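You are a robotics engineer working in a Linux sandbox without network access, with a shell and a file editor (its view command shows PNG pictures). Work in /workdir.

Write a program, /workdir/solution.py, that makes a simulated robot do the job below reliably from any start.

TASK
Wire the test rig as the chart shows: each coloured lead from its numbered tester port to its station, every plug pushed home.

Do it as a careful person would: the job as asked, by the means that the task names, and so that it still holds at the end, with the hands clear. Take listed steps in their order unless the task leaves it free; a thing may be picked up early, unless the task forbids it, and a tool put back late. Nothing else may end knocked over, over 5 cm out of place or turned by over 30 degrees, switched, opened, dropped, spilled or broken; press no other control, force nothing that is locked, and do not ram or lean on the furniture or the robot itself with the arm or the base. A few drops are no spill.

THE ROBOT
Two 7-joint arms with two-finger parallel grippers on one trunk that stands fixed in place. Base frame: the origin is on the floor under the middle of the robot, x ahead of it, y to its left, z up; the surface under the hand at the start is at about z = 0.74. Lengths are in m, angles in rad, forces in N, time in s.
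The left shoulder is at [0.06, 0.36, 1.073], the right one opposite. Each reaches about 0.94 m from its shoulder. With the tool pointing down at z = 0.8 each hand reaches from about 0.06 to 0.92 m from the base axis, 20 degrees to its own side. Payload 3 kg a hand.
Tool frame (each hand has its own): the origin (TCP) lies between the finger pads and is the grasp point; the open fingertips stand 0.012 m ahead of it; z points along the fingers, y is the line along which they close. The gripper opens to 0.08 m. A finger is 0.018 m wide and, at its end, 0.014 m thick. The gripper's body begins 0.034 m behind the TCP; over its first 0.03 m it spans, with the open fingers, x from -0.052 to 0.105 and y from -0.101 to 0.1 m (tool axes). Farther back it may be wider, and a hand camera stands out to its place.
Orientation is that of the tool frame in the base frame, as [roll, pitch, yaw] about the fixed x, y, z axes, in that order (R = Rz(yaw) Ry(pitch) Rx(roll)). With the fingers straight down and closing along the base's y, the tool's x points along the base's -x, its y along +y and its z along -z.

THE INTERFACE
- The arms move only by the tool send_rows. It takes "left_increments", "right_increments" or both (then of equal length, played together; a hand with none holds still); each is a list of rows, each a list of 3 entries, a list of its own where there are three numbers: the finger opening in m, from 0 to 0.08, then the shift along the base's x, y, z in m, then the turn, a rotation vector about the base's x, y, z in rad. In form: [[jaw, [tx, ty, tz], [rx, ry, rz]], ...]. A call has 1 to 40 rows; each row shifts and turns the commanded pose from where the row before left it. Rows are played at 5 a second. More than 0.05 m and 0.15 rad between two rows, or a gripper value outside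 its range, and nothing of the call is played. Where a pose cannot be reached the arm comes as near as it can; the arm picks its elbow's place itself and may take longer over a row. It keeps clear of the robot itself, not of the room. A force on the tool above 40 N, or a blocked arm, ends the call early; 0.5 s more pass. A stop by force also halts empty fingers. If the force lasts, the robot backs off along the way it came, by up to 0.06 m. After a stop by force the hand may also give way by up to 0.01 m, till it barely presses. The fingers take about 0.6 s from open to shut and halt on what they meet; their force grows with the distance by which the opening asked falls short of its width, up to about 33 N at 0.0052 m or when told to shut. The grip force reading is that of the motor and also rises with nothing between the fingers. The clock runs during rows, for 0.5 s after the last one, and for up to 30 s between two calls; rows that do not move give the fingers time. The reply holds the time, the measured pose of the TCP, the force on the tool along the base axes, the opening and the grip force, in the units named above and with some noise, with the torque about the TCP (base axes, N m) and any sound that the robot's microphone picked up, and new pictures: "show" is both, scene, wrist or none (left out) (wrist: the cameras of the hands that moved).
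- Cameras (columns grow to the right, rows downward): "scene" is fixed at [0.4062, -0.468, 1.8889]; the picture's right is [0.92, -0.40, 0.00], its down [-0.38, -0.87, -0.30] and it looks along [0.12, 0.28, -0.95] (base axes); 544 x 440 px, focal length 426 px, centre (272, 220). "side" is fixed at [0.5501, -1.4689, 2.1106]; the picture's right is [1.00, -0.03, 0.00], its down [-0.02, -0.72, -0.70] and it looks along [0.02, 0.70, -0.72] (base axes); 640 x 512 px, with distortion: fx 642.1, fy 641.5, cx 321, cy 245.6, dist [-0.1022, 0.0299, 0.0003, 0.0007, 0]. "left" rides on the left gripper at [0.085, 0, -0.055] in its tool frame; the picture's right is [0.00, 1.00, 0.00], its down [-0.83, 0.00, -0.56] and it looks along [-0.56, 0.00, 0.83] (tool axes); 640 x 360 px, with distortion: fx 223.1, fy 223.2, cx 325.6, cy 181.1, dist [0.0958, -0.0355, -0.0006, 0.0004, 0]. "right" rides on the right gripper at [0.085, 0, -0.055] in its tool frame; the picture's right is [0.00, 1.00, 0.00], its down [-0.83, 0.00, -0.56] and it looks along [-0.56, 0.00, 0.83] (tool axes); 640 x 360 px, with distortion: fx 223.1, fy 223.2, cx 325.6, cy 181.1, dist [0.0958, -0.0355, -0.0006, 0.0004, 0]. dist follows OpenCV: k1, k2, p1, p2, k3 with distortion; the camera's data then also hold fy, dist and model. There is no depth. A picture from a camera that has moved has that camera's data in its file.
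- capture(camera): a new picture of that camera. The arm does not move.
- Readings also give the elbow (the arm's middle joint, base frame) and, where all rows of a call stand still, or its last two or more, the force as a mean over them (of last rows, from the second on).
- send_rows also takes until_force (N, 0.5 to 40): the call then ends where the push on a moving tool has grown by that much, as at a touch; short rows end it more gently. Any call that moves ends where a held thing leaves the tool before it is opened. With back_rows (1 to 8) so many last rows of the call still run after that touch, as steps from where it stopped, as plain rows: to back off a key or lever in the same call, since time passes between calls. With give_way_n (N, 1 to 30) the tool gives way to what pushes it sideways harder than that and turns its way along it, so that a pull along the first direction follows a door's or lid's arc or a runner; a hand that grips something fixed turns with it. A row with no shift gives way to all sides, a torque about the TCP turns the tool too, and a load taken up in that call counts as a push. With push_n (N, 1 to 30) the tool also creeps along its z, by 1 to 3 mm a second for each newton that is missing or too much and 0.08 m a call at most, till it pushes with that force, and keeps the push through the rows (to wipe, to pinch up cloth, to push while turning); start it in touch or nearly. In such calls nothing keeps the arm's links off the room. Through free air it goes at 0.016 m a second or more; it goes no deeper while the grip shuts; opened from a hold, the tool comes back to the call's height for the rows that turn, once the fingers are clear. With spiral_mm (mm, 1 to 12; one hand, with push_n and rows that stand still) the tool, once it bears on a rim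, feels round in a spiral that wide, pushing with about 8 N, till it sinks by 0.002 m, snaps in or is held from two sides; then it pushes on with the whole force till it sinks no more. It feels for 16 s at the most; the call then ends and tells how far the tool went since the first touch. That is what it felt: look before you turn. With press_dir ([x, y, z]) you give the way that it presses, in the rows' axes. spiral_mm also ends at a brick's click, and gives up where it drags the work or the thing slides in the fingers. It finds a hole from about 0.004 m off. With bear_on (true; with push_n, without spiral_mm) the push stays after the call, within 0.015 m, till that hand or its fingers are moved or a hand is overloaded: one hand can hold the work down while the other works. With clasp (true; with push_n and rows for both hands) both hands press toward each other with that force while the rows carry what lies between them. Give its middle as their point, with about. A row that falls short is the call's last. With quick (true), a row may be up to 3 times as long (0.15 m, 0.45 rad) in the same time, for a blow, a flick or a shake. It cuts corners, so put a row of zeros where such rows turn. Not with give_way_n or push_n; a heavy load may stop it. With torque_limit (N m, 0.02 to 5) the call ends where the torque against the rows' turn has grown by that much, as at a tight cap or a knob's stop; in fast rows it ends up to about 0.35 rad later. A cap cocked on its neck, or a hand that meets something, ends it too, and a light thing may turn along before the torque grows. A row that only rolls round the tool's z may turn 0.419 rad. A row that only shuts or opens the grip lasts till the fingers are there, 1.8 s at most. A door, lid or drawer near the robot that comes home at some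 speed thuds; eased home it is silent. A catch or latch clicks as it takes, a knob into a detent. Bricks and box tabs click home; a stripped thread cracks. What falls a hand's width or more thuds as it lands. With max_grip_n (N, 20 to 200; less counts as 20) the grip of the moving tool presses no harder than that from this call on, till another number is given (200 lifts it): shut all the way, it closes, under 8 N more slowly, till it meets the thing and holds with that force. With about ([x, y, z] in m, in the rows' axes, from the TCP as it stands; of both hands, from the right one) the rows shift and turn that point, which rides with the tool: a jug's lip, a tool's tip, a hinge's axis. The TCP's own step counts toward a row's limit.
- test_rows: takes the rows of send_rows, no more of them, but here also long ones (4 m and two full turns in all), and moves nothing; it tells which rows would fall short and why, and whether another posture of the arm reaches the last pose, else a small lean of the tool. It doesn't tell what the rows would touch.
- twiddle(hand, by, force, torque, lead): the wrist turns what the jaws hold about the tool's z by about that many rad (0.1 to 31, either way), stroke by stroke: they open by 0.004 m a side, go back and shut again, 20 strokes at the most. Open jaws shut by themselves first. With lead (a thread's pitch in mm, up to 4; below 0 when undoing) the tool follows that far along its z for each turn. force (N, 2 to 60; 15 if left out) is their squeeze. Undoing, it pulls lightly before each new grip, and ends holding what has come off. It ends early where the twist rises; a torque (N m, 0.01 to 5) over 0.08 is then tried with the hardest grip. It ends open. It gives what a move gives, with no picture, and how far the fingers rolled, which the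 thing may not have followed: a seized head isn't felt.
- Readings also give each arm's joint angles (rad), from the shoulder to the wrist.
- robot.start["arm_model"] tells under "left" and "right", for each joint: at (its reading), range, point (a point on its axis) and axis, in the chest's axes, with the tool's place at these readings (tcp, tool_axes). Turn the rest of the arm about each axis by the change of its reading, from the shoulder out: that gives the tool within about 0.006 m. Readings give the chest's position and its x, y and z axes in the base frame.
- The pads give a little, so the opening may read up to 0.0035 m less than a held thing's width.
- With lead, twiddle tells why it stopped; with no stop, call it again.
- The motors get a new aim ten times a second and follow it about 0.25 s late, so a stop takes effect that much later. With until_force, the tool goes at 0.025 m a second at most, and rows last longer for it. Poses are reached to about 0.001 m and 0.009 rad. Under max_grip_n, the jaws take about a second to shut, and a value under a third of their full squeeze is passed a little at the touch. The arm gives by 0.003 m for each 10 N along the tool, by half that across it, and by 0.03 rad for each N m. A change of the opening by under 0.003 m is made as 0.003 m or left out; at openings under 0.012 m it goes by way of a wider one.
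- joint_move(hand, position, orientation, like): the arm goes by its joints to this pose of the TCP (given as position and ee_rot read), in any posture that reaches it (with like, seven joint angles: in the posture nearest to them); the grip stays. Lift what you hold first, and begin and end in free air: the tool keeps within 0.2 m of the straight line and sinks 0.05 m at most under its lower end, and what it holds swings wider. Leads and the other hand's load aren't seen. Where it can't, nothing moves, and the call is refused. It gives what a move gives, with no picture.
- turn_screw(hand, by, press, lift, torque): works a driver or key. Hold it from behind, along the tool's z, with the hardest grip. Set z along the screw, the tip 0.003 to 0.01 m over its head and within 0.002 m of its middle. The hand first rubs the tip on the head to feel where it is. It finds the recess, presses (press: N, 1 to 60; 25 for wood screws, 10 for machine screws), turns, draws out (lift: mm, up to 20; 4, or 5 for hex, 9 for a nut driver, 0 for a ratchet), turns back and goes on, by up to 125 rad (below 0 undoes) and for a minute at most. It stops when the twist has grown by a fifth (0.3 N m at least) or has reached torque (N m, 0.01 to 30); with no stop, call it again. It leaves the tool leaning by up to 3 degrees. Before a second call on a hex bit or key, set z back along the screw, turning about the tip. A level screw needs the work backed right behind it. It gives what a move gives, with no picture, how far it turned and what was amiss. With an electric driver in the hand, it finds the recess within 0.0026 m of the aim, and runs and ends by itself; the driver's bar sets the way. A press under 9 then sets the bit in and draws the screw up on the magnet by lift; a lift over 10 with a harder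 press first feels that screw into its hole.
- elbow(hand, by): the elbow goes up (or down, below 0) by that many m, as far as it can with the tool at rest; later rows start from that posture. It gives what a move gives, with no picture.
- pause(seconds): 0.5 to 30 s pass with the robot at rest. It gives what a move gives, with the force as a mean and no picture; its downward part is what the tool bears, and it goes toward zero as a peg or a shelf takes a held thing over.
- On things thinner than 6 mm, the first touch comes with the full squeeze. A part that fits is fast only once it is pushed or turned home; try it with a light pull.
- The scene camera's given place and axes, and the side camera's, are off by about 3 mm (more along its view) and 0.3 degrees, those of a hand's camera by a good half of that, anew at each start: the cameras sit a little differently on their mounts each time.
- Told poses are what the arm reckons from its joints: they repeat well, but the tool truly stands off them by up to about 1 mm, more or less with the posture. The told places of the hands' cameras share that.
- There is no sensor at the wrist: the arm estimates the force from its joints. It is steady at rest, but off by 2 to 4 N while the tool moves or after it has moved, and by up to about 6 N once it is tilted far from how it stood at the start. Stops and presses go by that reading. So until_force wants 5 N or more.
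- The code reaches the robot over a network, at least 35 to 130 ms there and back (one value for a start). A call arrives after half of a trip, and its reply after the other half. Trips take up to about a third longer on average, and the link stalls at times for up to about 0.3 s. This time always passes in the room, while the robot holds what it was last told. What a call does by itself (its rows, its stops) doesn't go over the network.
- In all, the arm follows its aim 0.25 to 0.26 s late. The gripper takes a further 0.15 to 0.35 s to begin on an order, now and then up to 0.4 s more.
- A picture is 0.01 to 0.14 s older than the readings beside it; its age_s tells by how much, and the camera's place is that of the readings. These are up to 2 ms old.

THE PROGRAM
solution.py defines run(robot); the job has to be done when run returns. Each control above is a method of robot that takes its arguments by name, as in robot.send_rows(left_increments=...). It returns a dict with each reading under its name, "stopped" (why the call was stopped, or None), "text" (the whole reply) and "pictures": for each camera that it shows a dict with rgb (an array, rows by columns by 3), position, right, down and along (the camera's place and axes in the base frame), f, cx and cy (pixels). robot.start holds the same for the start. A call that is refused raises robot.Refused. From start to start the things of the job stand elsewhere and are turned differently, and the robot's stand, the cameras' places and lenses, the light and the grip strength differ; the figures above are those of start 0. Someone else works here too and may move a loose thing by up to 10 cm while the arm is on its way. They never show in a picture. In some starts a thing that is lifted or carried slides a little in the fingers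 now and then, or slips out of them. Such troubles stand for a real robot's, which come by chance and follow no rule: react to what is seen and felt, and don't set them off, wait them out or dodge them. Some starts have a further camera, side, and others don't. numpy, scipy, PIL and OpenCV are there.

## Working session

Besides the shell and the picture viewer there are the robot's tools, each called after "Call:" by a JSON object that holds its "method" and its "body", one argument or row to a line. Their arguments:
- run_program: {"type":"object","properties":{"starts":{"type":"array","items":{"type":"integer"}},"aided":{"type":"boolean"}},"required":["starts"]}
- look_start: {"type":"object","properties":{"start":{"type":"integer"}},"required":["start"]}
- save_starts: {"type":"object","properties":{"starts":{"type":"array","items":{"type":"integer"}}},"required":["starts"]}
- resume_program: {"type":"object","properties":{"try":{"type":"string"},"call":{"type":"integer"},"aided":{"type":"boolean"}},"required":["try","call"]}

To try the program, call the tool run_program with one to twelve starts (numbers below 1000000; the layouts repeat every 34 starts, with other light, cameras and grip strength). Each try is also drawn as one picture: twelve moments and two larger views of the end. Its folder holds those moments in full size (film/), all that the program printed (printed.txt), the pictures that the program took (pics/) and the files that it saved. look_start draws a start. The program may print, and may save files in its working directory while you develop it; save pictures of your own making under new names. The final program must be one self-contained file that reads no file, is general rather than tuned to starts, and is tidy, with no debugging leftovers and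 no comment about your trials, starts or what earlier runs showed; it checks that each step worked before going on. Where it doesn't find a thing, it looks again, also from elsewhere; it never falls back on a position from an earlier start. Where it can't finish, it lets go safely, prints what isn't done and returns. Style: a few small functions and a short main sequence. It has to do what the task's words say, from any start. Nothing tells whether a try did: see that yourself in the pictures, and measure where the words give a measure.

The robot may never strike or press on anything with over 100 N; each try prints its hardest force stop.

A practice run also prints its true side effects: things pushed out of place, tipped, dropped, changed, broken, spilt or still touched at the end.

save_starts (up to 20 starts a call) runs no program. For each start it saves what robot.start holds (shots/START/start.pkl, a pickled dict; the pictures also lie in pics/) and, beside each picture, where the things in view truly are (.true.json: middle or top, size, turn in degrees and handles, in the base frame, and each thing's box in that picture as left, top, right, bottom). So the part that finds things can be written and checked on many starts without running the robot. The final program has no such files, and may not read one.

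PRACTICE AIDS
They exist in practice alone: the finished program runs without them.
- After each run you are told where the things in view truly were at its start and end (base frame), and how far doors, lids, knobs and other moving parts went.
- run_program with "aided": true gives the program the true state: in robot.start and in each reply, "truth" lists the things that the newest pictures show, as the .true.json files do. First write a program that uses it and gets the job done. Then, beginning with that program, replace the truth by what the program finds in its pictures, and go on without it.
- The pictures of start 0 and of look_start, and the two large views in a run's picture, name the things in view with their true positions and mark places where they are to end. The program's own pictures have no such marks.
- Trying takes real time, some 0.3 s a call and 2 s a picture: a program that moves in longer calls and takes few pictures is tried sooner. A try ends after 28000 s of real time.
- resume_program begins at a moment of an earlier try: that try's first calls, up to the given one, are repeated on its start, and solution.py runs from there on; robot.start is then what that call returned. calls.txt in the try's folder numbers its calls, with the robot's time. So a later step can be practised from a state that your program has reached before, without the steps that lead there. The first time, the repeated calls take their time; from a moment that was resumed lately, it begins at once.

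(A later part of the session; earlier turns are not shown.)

```bash
cd /workdir; ls; ls runs | tail -20; wc -l src/*.py exp/dbg.py; cat build.sh
```

```text
build.sh
exp
geo.py
lib0.py
maps.py
mont.py
pics
rigs.pkl
runs
shots
show.py
solution.py
src
start0
t2.py
t3.py
t4.py
t5.py
t_rig.py
tl.py
v
007_start9
008_start0
009_start1
009_start3
009_start6
009_start7
010_start1
010_start10
010_start11
010_start9
011_start1
011_start11
011_start9
012_start1
012_start11
012_start9
013_start0
013_start1
013_start3
013_start6
   97 src/a_cam.py
   97 src/b_rig.py
  119 src/c_leads.py
  116 src/d_arm.py
   57 src/e_survey.py
   43 src/f_fit.py
  173 src/g_hands.py
  205 src/h_plan.py
   49 src/z_main.py
   87 exp/dbg.py
 1043 total
#!/bin/bash
cd /workdir; cat src/*.py "$@" > solution.py; python -c "import ast;ast.parse(open('solution.py').read())"; wc -l solution.py
```

```bash
cd /workdir; cat src/a_cam.py src/b_rig.py src/c_leads.py
```

```text
import cv2
import numpy as np
from scipy import ndimage, optimize
from scipy.spatial.transform import Rotation

TABLE_Z = 0.74
UP = np.array([0.0, 0.0, 1.0])
PORTS = 0.12 - 0.04 * np.arange(7)
STATIONS = np.array([0.33, 0.26, 0.19, -0.19, -0.26, -0.33, -0.40])
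SOCKETS = np.concatenate([PORTS, STATIONS])
SOCKET_Z = 0.04
FINGER_ROW = 238
FINGERTIP = np.array([0.009, 0.0518, 0.0096])
CELL = 0.0004


def unit(v):
    return v / np.linalg.norm(v, axis=-1, keepdims=True)


def heading(yaw):
    return np.stack([np.cos(yaw), np.sin(yaw), np.zeros_like(yaw)], -1)


def wrap(angle):
    return (angle + np.pi) % (2 * np.pi) - np.pi


def turn(rotvec):
    return Rotation.from_rotvec(rotvec).as_matrix()


class View:
    """One picture with its camera model; `mount` corrects the camera's told place and axes."""

    def __init__(self, picture, hand=None, tool=None, mount=np.zeros(6)):
        self.rgb = np.asarray(picture["rgb"])
        self.hand, self.tool = hand, tool
        self.told = (np.array(picture["position"], float),
                     np.array([picture["right"], picture["down"], picture["along"]], float))
        self.focal = np.array([picture["f"], picture.get("fy", picture["f"])], float)
        self.centre = np.array([picture["cx"], picture["cy"]], float)
        self.dist = np.array(picture.get("dist", np.zeros(5)), float)
        self.grey = self.rgb.astype(np.float32).mean(2)
        self.remount(mount)

    def remount(self, mount):
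        position, axes = self.told
        self.position = position + mount[:3] @ axes
        self.axes = turn(mount[3:]) @ axes

    def project(self, points):
        local = (np.asarray(points, float) - self.position) @ self.axes.T
        depth = np.maximum(local[..., 2], 1e-4)
        x, y = local[..., 0] / depth, local[..., 1] / depth
        k1, k2, p1, p2, k3 = self.dist
        r2 = np.minimum(x * x + y * y, 2.6)
        gain = 1 + r2 * (k1 + r2 * (k2 + r2 * k3))
        u = x * gain + 2 * p1 * x * y + p2 * (r2 + 2 * x * x)
        v = y * gain + p1 * (r2 + 2 * y * y) + 2 * p2 * x * y
        return np.stack([u, v], -1) * self.focal + self.centre

    def sees(self, points, margin=2, last_row=FINGER_ROW):
        """Which points lie in the part of the picture that the fingers leave free."""
        u, v = np.moveaxis(self.project(points), -1, 0)
        height, width = self.grey.shape
        bottom = last_row if self.hand else height
        return (u >= margin) & (u < width - margin) & (v >= margin) & (v < bottom - margin)

    def sample(self, image, points):
        pixels = np.clip(self.project(points), -9, 9999).astype(np.float32)
        flat = pixels.reshape(-1, 2)
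        pad = -len(flat) % 1024
        grid = np.concatenate([flat, np.zeros((pad, 2), np.float32)]).reshape(-1, 1024, 2)
        values = cv2.remap(image, grid, None, cv2.INTER_LINEAR, borderMode=cv2.BORDER_REPLICATE)
        return values.reshape((-1,) + image.shape[2:])[:len(flat)].reshape(pixels.shape[:-1] + image.shape[2:])


class Rig:
    """Frame of the socket row: `out` from its face, `along` to the left of port 4, `up` from the bench."""

    def __init__(self, x, y, z, yaw):
        self.origin = np.array([x, y, z])
        self.yaw = yaw
        self.inward = heading(yaw)
        self.left = np.cross(UP, self.inward)

    def point(self, out, along, up=0.0):
        out, along, up = (np.asarray(c, float)[..., None] for c in (out, along, up))
        return self.origin - out * self.inward + along * self.left + up * UP

    def local(self, points):
        offset = np.asarray(points) - self.origin
        return -offset @ self.inward, offset @ self.left, offset[..., 2]

    def socket(self, index):
        return self.point(0, SOCKETS[index], SOCKET_Z)


def rig_contrast(views, poses):
    """How well the light station faces and the dark tester face and bench fit each (x, y, yaw)."""
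    faces = [s + side for s in STATIONS for side in (-0.02, 0.02)]
    light = [(0, s, z) for s in faces for z in (0.008, 0.028)]
    dark = [(0.009, s, 0) for s in faces] + [(0, s, z) for s in (0.372, -0.442) for z in (0.008, 0.02, 0.03)]
    dark += [(0, s, z) for s in (-0.14, -0.13, -0.06, 0.06, 0.13, 0.14) for z in (0.008, 0.02)]
    out, along, up = np.array(light + dark).T
    weight = np.concatenate([np.full(len(light), 1 / len(light)), np.full(len(dark), -1 / len(dark))])
    x, y, yaw = poses.T[..., None]
    points = np.stack([x - out * np.cos(yaw) - along * np.sin(yaw), y - out * np.sin(yaw) + along * np.cos(yaw),
                       np.broadcast_to(TABLE_Z + up, x.shape[:1] + up.shape)], -1)
    total = np.zeros(points.shape[:2])
    count = np.zeros(points.shape[:2])
    for view in views:
        shade = np.log(cv2.GaussianBlur(view.rgb.min(2).astype(np.float32), (0, 0), 1) + 10)
        shade = np.clip((shade - np.percentile(shade[:FINGER_ROW], 20)) / 0.6, 0, 1)
        seen = view.sees(points)
        total += seen * (view.sample(shade, points) - 0.5)
        count += seen
    return (total / np.maximum(count, 1)) @ weight


def grid(*axes):
    return np.stack(np.meshgrid(*axes, indexing="ij"), -1).reshape(-1, len(axes))


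def rough_rig(views):
    poses = grid(np.arange(0.55, 0.98, 0.012), np.arange(-0.42, 0.25, 0.015), np.arange(-0.3, 0.301, 0.03))
    for step in (1, 0.3):
        best = poses[np.argmax(rig_contrast(views, poses))]
        poses = best + grid(*[np.linspace(-1, 1, 9)] * 3) * step * np.array([0.014, 0.018, 0.04])
    scores = rig_contrast(views, poses)
    x, y, yaw = poses[scores >= scores.max() - 0.01].mean(0)
    return Rig(x, y, TABLE_Z, yaw)


def locate(view, image, centre, across, down, template, mask, reach):
    """The pixel at which a flat pattern, expected at `centre` in the plane across/down, is seen, or None."""
    half = len(template) // 2
    span = half + int(reach / CELL)
    rows, cols = np.mgrid[-span:span + 1, -span:span + 1][..., None] * CELL
    patch = view.sample(image, centre + cols * across + rows * down)
    blur = 0.8 * np.linalg.norm(centre - view.position) / view.focal[0] / CELL
    template = cv2.GaussianBlur(template.astype(np.float32), (0, 0), blur)
    match = cv2.matchTemplate(patch, template, cv2.TM_CCOEFF_NORMED, mask=mask.astype(np.float32))
    match = np.nan_to_num(match, posinf=0, neginf=0)
    row, col = np.unravel_index(np.argmax(match), match.shape)
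    if match[row, col] < 0.8 or not (0 < row < len(match) - 1 and 0 < col < len(match) - 1):
        return None
    peak = [0.5 * (a - c) / (a - 2 * b + c - 1e-9)
            for a, b, c in (match[row - 1:row + 2, col], match[row, col - 1:col + 2])]
    shift = (np.array([row, col]) + peak + half - span) * CELL
    return view.project(centre + shift[1] * across + shift[0] * down)


def find_ring(view, rig, index, reach):
    """The pixel of an empty socket's ring, or None."""
    socket = rig.socket(index)
    if not view.sees(socket, 8, 250) or unit(socket - view.position) @ rig.inward < 0.55:
        return None
    radius = np.hypot(*np.mgrid[-28:29, -28:29]) * CELL
    ring, face = (1.0, 0.15) if index < len(PORTS) else (0.4, 1.0)
    template = np.where(radius < 0.0028, 0.0, np.where(radius < 0.008, ring, face))
    return locate(view, view.grey, socket, rig.left, UP, template, radius < 0.011, reach)


def find_fingertips(views):
    """Marks for the light ends of one hand's open fingers; the darkest of several pictures hides the room."""
    view = views[0]
    darkest = np.min([v.rgb.min(2) for v in views], 0).astype(np.float32)
    down, across = np.mgrid[-15:16, -15:16] * CELL
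    template = (abs(across) < 0.0026) & (down < 0.0001)
    position, axes = view.tool
    tips = [position + axes @ (FINGERTIP * [1, side, 1]) for side in (1, -1)]
    pixels = [locate(view, darkest, tip, axes[:, 1], axes[:, 2], template, np.ones_like(down), 0.009) for tip in tips]
    return [(view, tip, pixel) for tip, pixel in zip(tips, pixels) if pixel is not None]


def fit_rig(rig, rings, tips):
    """The rig's pose and the mounts of both hand cameras that best explain the rings and fingertips."""
    spread = np.tile([0.0012] * 3 + [0.002] * 3, 2)
    views = {mark[0] for mark in rings + tips}

    def residual(p):
        for view in views:
            view.remount(p[4:10] if view.hand == "left" else p[10:])
        trial = Rig(*p[:4])
        misses = [view.project(trial.socket(index)) - pixel for view, index, pixel in rings]
        misses += [4 * (view.project(tip) - pixel) for view, tip, pixel in tips]
        return np.concatenate([np.ravel(misses) / 0.8, p[4:] / spread])

    start = np.concatenate([rig.origin, [rig.yaw], np.zeros(12)])
    best = optimize.least_squares(residual, start, x_scale=0.002, loss="soft_l1").x
    residual(best)
    return Rig(*best[:4]), {"left": best[4:10], "right": best[10:]}


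HUES = {"red": 1, "orange": 21, "yellow": 47, "green": 128, "blue": 220, "purple": 264}
COLOURS = list(HUES) + ["white"]
BODY_R, BODY_HALF, PLUG_HALF = 0.007, 0.013, 0.023
MAP_CELL = 0.0015
MAP_OUT, MAP_ALONG = np.mgrid[0.004:0.5:MAP_CELL, -0.66:0.66:MAP_CELL]


def colour_layers(view, rig):
    """Per pixel, how surely it shows each lead colour (0 to 1), and last whether it shows the dark bench."""
    probes = rig.point(*grid(np.arange(0.02, 0.4, 0.01), np.arange(-0.58, 0.58, 0.01)).T)
    probes = probes[view.sees(probes)]
    rgb = view.rgb.astype(np.float32)
    bench = np.median(view.sample(rgb, probes) if len(probes) > 20 else rgb[:100].reshape(-1, 3), 0)
    rgb /= np.maximum(bench, 1)
    hue, saturation, _ = cv2.split(cv2.cvtColor(rgb, cv2.COLOR_RGB2HSV))
    chroma = rgb.max(2) - rgb.min(2)
    miss = abs((hue[..., None] - np.array(list(HUES.values()), np.float32) + 180) % 360 - 180)
    nearest = (miss == miss.min(2, keepdims=True)) & (miss < 22)
    strength = np.dstack([nearest * (chroma * (saturation > 0.22))[..., None], (rgb.min(2) - 1) * (saturation <= 0.22)])
    level = strength / np.maximum(ndimage.maximum_filter(strength, (5, 5, 1)), [0.8] * len(HUES) + [1.4])
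    dark = (chroma < 0.2) & (rgb.max(2) < 1.4)
    return np.dstack([np.clip((level - 0.3) / 0.4, 0, 1), dark]).astype(np.float32)


def plug_templates(colour):
    yaws = np.arange(48) * np.pi / 24
    out, along = np.mgrid[-24:25, -24:25] * MAP_CELL
    for yaw in yaws:
        a, b = -out * np.cos(yaw) + along * np.sin(yaw), abs(out * np.sin(yaw) + along * np.cos(yaw))
        body = (abs(a) < 0.012) & (b < 0.006)
        tail = (a < -0.013) & (a > -0.029) & (b < 0.003)
        flank = (a > -0.022) & (a < 0.014) & (b > 0.0105) & (b < 0.014)
        nose = (a > 0.017) & (a < 0.033) & (b < 0.007)
        if colour == "white":
            nose &= (a > 0.026) | (b > 0.005)
        parts = ((body, 0.8), (tail, 0.2), (flank, -0.5), (nose, -0.3))
        yield yaw, sum(weight * part / part.sum() for part, weight in parts).astype(np.float32)


class Plug:
    def __init__(self, colour, centre, yaw, score):
        self.colour, self.centre, self.yaw, self.score = colour, centre, wrap(yaw), score


class BenchMap:
    """The bench seen from above, pieced together from several pictures."""

    def __init__(self, views, rig):
        self.rig = rig
        self.points = rig.point(MAP_OUT, MAP_ALONG, 0.006)
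        total = np.zeros(MAP_OUT.shape + (len(COLOURS) + 1,), np.float32)
        weight = np.zeros(MAP_OUT.shape, np.float32)
        for view in views:
            seen = view.sees(self.points)
            sight = view.position - self.points[seen]
            share = (sight[:, 2] ** 2 / np.linalg.norm(sight, axis=1) ** 3) ** 8
            layers = colour_layers(view, rig)
            values = [view.sample(layers[..., k:k + 4].copy(), self.points[seen]) for k in (0, 4)]
            total[seen] += share[:, None] * np.hstack(values)
            weight[seen] += share
        layers = total / np.maximum(weight, 1e-20)[..., None]
        self.top = self.outline(layers[..., -1] > 0.5)
        self.layers = layers[..., :-1] * self.top[..., None]
        self.plugs = {colour: self.find_plugs(colour) for colour in COLOURS}

    @staticmethod
    def outline(dark):
        """Where the bench is: the hull of the dark top in front of the tester."""
        labels, _ = ndimage.label(ndimage.binary_opening(dark, iterations=3))
        near = labels[(MAP_OUT < 0.3) & (abs(MAP_ALONG) < 0.3)]
        cells = np.argwhere(np.isin(labels, np.unique(near[near > 0])))
        hull = cv2.convexHull(cells[:, ::-1].astype(np.int32))
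        return cv2.erode(cv2.fillConvexPoly(np.zeros(dark.shape, np.uint8), hull, 1), np.ones((5, 5), np.uint8)) > 0

    def layer(self, colour):
        return np.ascontiguousarray(self.layers[..., COLOURS.index(colour)])

    def lookup(self, image, points):
        out, along, _ = self.rig.local(points)
        cells = [(out - MAP_OUT[0, 0]) / MAP_CELL, (along - MAP_ALONG[0, 0]) / MAP_CELL]
        return ndimage.map_coordinates(image, cells, order=1, mode="nearest")

    def room(self, colour):
        """For each cell, how far it is to a lead of another colour or to the bench's edge."""
        others = cv2.blur(self.layers[..., [c != colour for c in COLOURS]].sum(2), (3, 3)) > 0.55
        return ndimage.distance_transform_edt(~others & (self.top | (MAP_OUT < 0.02))) * MAP_CELL

    def find_plugs(self, colour):
        """The loose plugs of that colour, the surer one first."""
        own = self.layer(colour)
        thick = cv2.blur(own, (7, 7))
        peaks = np.argwhere((thick > 0.65) & (thick >= cv2.dilate(thick, np.ones((9, 9))) - 0.02))
        padded = np.pad(own, 36)
        templates = list(plug_templates(colour))
        found, tried = [], []
        for peak in peaks[np.argsort(-thick[tuple(peaks.T)])]:
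            if len(tried) >= 6 or any(np.hypot(*(peak - other)) < 8 for other in tried):
                continue
            tried.append(peak)
            patch = padded[peak[0]:peak[0] + 73, peak[1]:peak[1] + 73]
            scores = np.array([cv2.matchTemplate(patch, template, cv2.TM_CCORR) for _, template in templates])
            k, row, col = np.unravel_index(np.argmax(scores), scores.shape)
            out, along = (peak + [row - 12, col - 12]) * MAP_CELL + [MAP_OUT[0, 0], MAP_ALONG[0, 0]]
            found.append(Plug(colour, self.rig.point(out, along, BODY_R), self.rig.yaw + templates[k][0], scores.max()))
        kept = []
        for plug in sorted(found, key=lambda p: -p.score):
            if plug.score > 0.82 and all(np.linalg.norm(plug.centre - other.centre) > 0.02 for other in kept):
                kept.append(plug)
        return kept[:2]

    def cord(self, colour):
        """Points along the middle of a lead, and the lead's direction at each."""
        smooth = cv2.GaussianBlur(self.layer(colour), (0, 0), 2)
        by_out, by_along = np.gradient(smooth)
        tensor = [cv2.GaussianBlur(t, (0, 0), 4) for t in (2 * by_out * by_along, by_along ** 2 - by_out ** 2)]
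        ridge = (smooth > 0.35) & (smooth > 0.93 * cv2.dilate(smooth, np.ones((3, 3))))
        return self.points[ridge], self.rig.yaw + 0.5 * np.arctan2(tensor[0][ridge], tensor[1][ridge])
```

```bash
cd /workdir; cat src/d_arm.py src/e_survey.py src/f_fit.py
```

```text
DOWN = np.diag([-1.0, 1.0, -1.0])
OPEN = 0.08


class Trouble(Exception):
    """A step did not go as planned; the bench has to be looked at again."""


def pose(position, yaw, lean):
    """A hand pose: the fingers point down, leaning by `lean` toward the heading `yaw`."""
    return np.array([*position, yaw, lean], float)


def orientation(at):
    return turn(at[3] * UP) @ turn([0, -at[4], 0]) @ DOWN


def shifted(at, ahead=0.0, up=0.0, lean=None):
    return pose(at[:3] + ahead * heading(at[3]) + up * UP, at[3], at[4] if lean is None else lean)


class Arm:
    def __init__(self, robot, name):
        self.robot, self.name = robot, name
        self.side = 1 if name == "left" else -1
        self.shoulder = np.array(robot.start["chest position"]) + robot.start["arm_model"][name]["point"][0]
        self.home = pose(self.shoulder + [0.3, 0.06 * self.side, 0], 0, 0)
        self.jaw, self.mount, self.picked_at = OPEN, np.zeros(6), None
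        self.note(robot.start)

    def note(self, reply):
        self.reply = reply
        self.axes = Rotation.from_euler("xyz", self.reading("ee_rot")).as_matrix()
        yaw = np.arctan2(-self.axes[0, 1], self.axes[1, 1])
        self.pose = pose(self.reading("position"), self.facing(yaw), -np.arcsin(self.axes[2, 0]))

    def reading(self, name):
        return np.array(self.reply[f"{self.name}_{name}"])

    def facing(self, yaw):
        """That heading, counted the way round that suits this arm's wrist."""
        return wrap(yaw + 0.8 * self.side) - 0.8 * self.side

    def rows(self, poses, step, twist):
        path = [self.pose]
        for goal in poses:
            way = goal - path[-1]
            count = int(max(np.linalg.norm(way[:3]) / step, np.linalg.norm(way[3:]) / twist)) + 1
            path += list(np.linspace(path[-1], goal, count + 1)[1:])
        axes = [self.axes] + [orientation(at) for at in path[1:]]
        return [[self.jaw, (b - a)[:3].tolist(), Rotation.from_matrix(new @ old.T).as_rotvec().tolist()]
                for a, b, old, new in zip(path, path[1:], axes, axes[1:])]

    def send(self, rows, **options):
        self.note(self.robot.send_rows(**{f"{self.name}_increments": rows}, **options))

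    def rest(self, rows, first=np.zeros(3), **options):
        """Stand still for some rows, after one small shift if `first` gives it."""
        shifts = [first.tolist()] + [[0, 0, 0]] * (rows - 1)
        self.send([[self.jaw, shift, [0, 0, 0]] for shift in shifts], **options)

    def grip(self, opening):
        self.jaw = opening
        self.rest(3)
        return float(self.reading("gripper_width"))

    def look(self):
        self.rest(1, show="wrist")
        return View(self.reply["pictures"][self.name], self.name, (self.pose[:3], self.axes), self.mount)

    def reaches(self, *poses):
        try:
            reply = self.robot.test_rows(**{f"{self.name}_increments": self.rows(poses, 0.3, 0.8)})
        except self.robot.Refused:
            return False
        return not any("fall short" in key for key in reply)

    def move(self, *poses, step=0.045, **options):
        """Go through the poses; tells whether the last one was reached."""
        rows = self.rows(poses, step, 0.12)
        for first in range(0, len(rows), 40):
            self.send(rows[first:first + 40], **options)
            if self.reply["stopped"]:
                return False
        miss = abs(self.pose - poses[-1])
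        return miss[:3].max() < 0.006 and miss[3:].max() < 0.05

    def go(self, *poses, **options):
        if not self.move(*poses, **options):
            raise Trouble(self.reply["stopped"] or "the arm fell short")

    def settle(self, at):
        for _ in range(3):
            self.go(at, step=0.015)
            if abs(self.pose - at)[1:3].max() < 0.0005:
                break

    def travel(self, goal, *onward, step=0.045):
        """Cross free air to `goal` and arrive in a relaxed posture, from which the arm can go on."""
        if self.reaches(goal, *onward) and self.move(goal, step=step):
            if abs(self.reading("joint angles")[[2, 4]]).max() < 1.2:
                return
        x, y, _ = goal[:3] - self.shoulder
        swing = -np.arctan2(y, x)
        angles = Rotation.from_matrix(orientation(goal)).as_euler("xyz")
        try:
            self.note(self.robot.joint_move(hand=self.name, position=goal[:3].tolist(), orientation=angles.tolist(),
                                            like=[swing, -0.3, 0, 2.4, 0, 1.1, swing + goal[3]]))
        except self.robot.Refused:
            self.go(goal, step=step)

    def park(self):
        self.jaw = OPEN
        self.travel(self.home)


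def tour(arm, poses):
    """One picture from each pose, then back out of the other arm's way."""
    views = []
    for at in poses:
        arm.move(at)
        views.append(arm.look())
    arm.park()
    return views


def find_rig(arms):
    """Finds the socket row, and with its rings calibrates both hand cameras."""
    far = []
    for arm in arms:
        arm.park()
    for reach in (0.5, 0.58, 0.42):
        far += [view for arm in arms for view in tour(arm, [pose([reach, 0.2 * arm.side - 0.07, 0.96], 0, 0.4)])]
        rig = rough_rig(far)
        stands = ((0.17, 0.26, 0.15, 0.4), (0.17, 0.06, 0.15, 0.4), (0.32, 0.2, 0.12, 0.2))
        near = {arm: tour(arm, [pose(rig.point(out, along * arm.side, up), rig.yaw, lean) for out, along, up, lean in stands])
                for arm in arms}
        rings = [(view, index, find_ring(view, rig, index, 0.012))
                 for views in near.values() for view in views for index in range(len(SOCKETS))]
        rings = [ring for ring in rings if ring[2] is not None]
        if len({index for _, index, _ in rings}) >= 12:
            rig, mounts = fit_rig(rig, rings, [tip for views in near.values() for tip in find_fingertips(views)])
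            for arm in arms:
                arm.mount = mounts[arm.name]
            return rig
    raise Trouble("the test rig was not found")


def survey(arms, rig):
    """Pictures of the whole bench from above."""
    return [view for arm in arms
            for view in tour(arm, [pose(rig.point(0.29, along * arm.side, 0.39), rig.yaw, -0.1) for along in (0.12, 0.38)])]


def plug_state(views, rig, index, colour):
    """Whether a socket's plug is "home", sticks out "proud" of it, or is "missing"."""
    view = min(views, key=lambda v: np.linalg.norm(v.position - rig.socket(index)))
    toward = unit(np.cross(rig.inward, np.cross(view.position - rig.socket(index), rig.inward)))
    ridge = rig.point(np.array([0.003, 0.012, 0.016]), SOCKETS[index], SOCKET_Z) + BODY_R * toward
    front, *middle = view.sample(view.rgb, ridge).astype(float)
    shown = view.sample(colour_layers(view, rig)[..., COLOURS.index(colour)].copy(), ridge[1:])
    if shown.min() < 0.5 or find_ring(view, rig, index, 0.003) is not None:
        return "missing"
    return "home" if np.linalg.norm(front - middle[0]) < 0.3 * np.linalg.norm(middle[0]) else "proud"


def socket_views(arms, rig):
    """Steep close pictures of the whole socket row."""
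    stands = {1: (0.08, 0.26), -1: (-0.06, -0.22, -0.36)}
    return [view for arm in arms
            for view in tour(arm, [pose(rig.point(0.06, along, 0.17), rig.yaw, -0.05) for along in stands[arm.side]])]


BODY, PIN, REAR = (-0.013, 0.013, 0.007), (0.013, 0.022, 0.0023), (-0.04, -0.012, 0.009)
WINDOW = 90


def silhouette(view, corner, parts, at):
    """How parts (from, to, radius) of a level plug at (x, y, z, yaw) would look in a window of the picture."""
    axis = heading(at[3])
    angles = np.linspace(0, 2 * np.pi, 24)[:, None]
    circle = np.cos(angles) * np.cross(UP, axis) + np.sin(angles) * UP
    image = np.zeros((6 * WINDOW, 6 * WINDOW), np.uint8)
    for *ends, radius in parts:
        pixels = view.project(np.vstack([at[:3] + end * axis + radius * circle for end in ends]))
        corners = np.round(((pixels - corner) * 6 + 2.5) * 16).astype(np.int32)
        cv2.fillConvexPoly(image, cv2.convexHull(corners), 255, shift=4)
    return cv2.resize(image.astype(np.float32) / 255, (WINDOW, WINDOW), interpolation=cv2.INTER_AREA)


def refit(views, rig, plug, spread):
    """The plug's pose from its outline in close pictures; `spread` is how far x, y, z and yaw may be off."""
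    parts = [BODY, PIN] if plug.colour == "white" else [BODY]
    windows = [(view, np.round(view.project(plug.centre)) - WINDOW // 2) for view in views]
    seen = [cv2.warpAffine(colour_layers(view, rig)[..., COLOURS.index(plug.colour)].copy(),
                           np.c_[np.eye(2), -corner], (WINDOW, WINDOW)) for view, corner in windows]
    start = np.array([*plug.centre, plug.yaw])
    steps = np.diag([0.0004, 0.0004, 0.0004, 0.02])

    def drawn(at, shape):
        return np.array([silhouette(*window, shape, at) for window in windows])

    def residual(at, weight, blur):
        misses = ndimage.gaussian_filter((drawn(at, parts) - seen) * weight, (0, blur, blur))
        return np.concatenate([misses.ravel(), (at - start) / spread])

    at = start
    for blur in (5, 5, 3, 3, 2, 2, 1, 1):
        weight = 1 - drawn(at, [REAR])
        slopes = np.array([residual(at + e, weight, blur) - residual(at - e, weight, blur) for e in steps]).T / 2
        at = at - np.linalg.lstsq(slopes, residual(at, weight, blur))[0] @ steps
    model, around = drawn(at, parts) * weight, drawn(at, [(-0.013, 0.017, 0.011)]) * weight
    score = 1 - (abs(model - seen) * around).sum((1, 2)) / np.maximum(model.sum((1, 2)), 1)
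    return Plug(plug.colour, at[:3], at[3], score.min())
```

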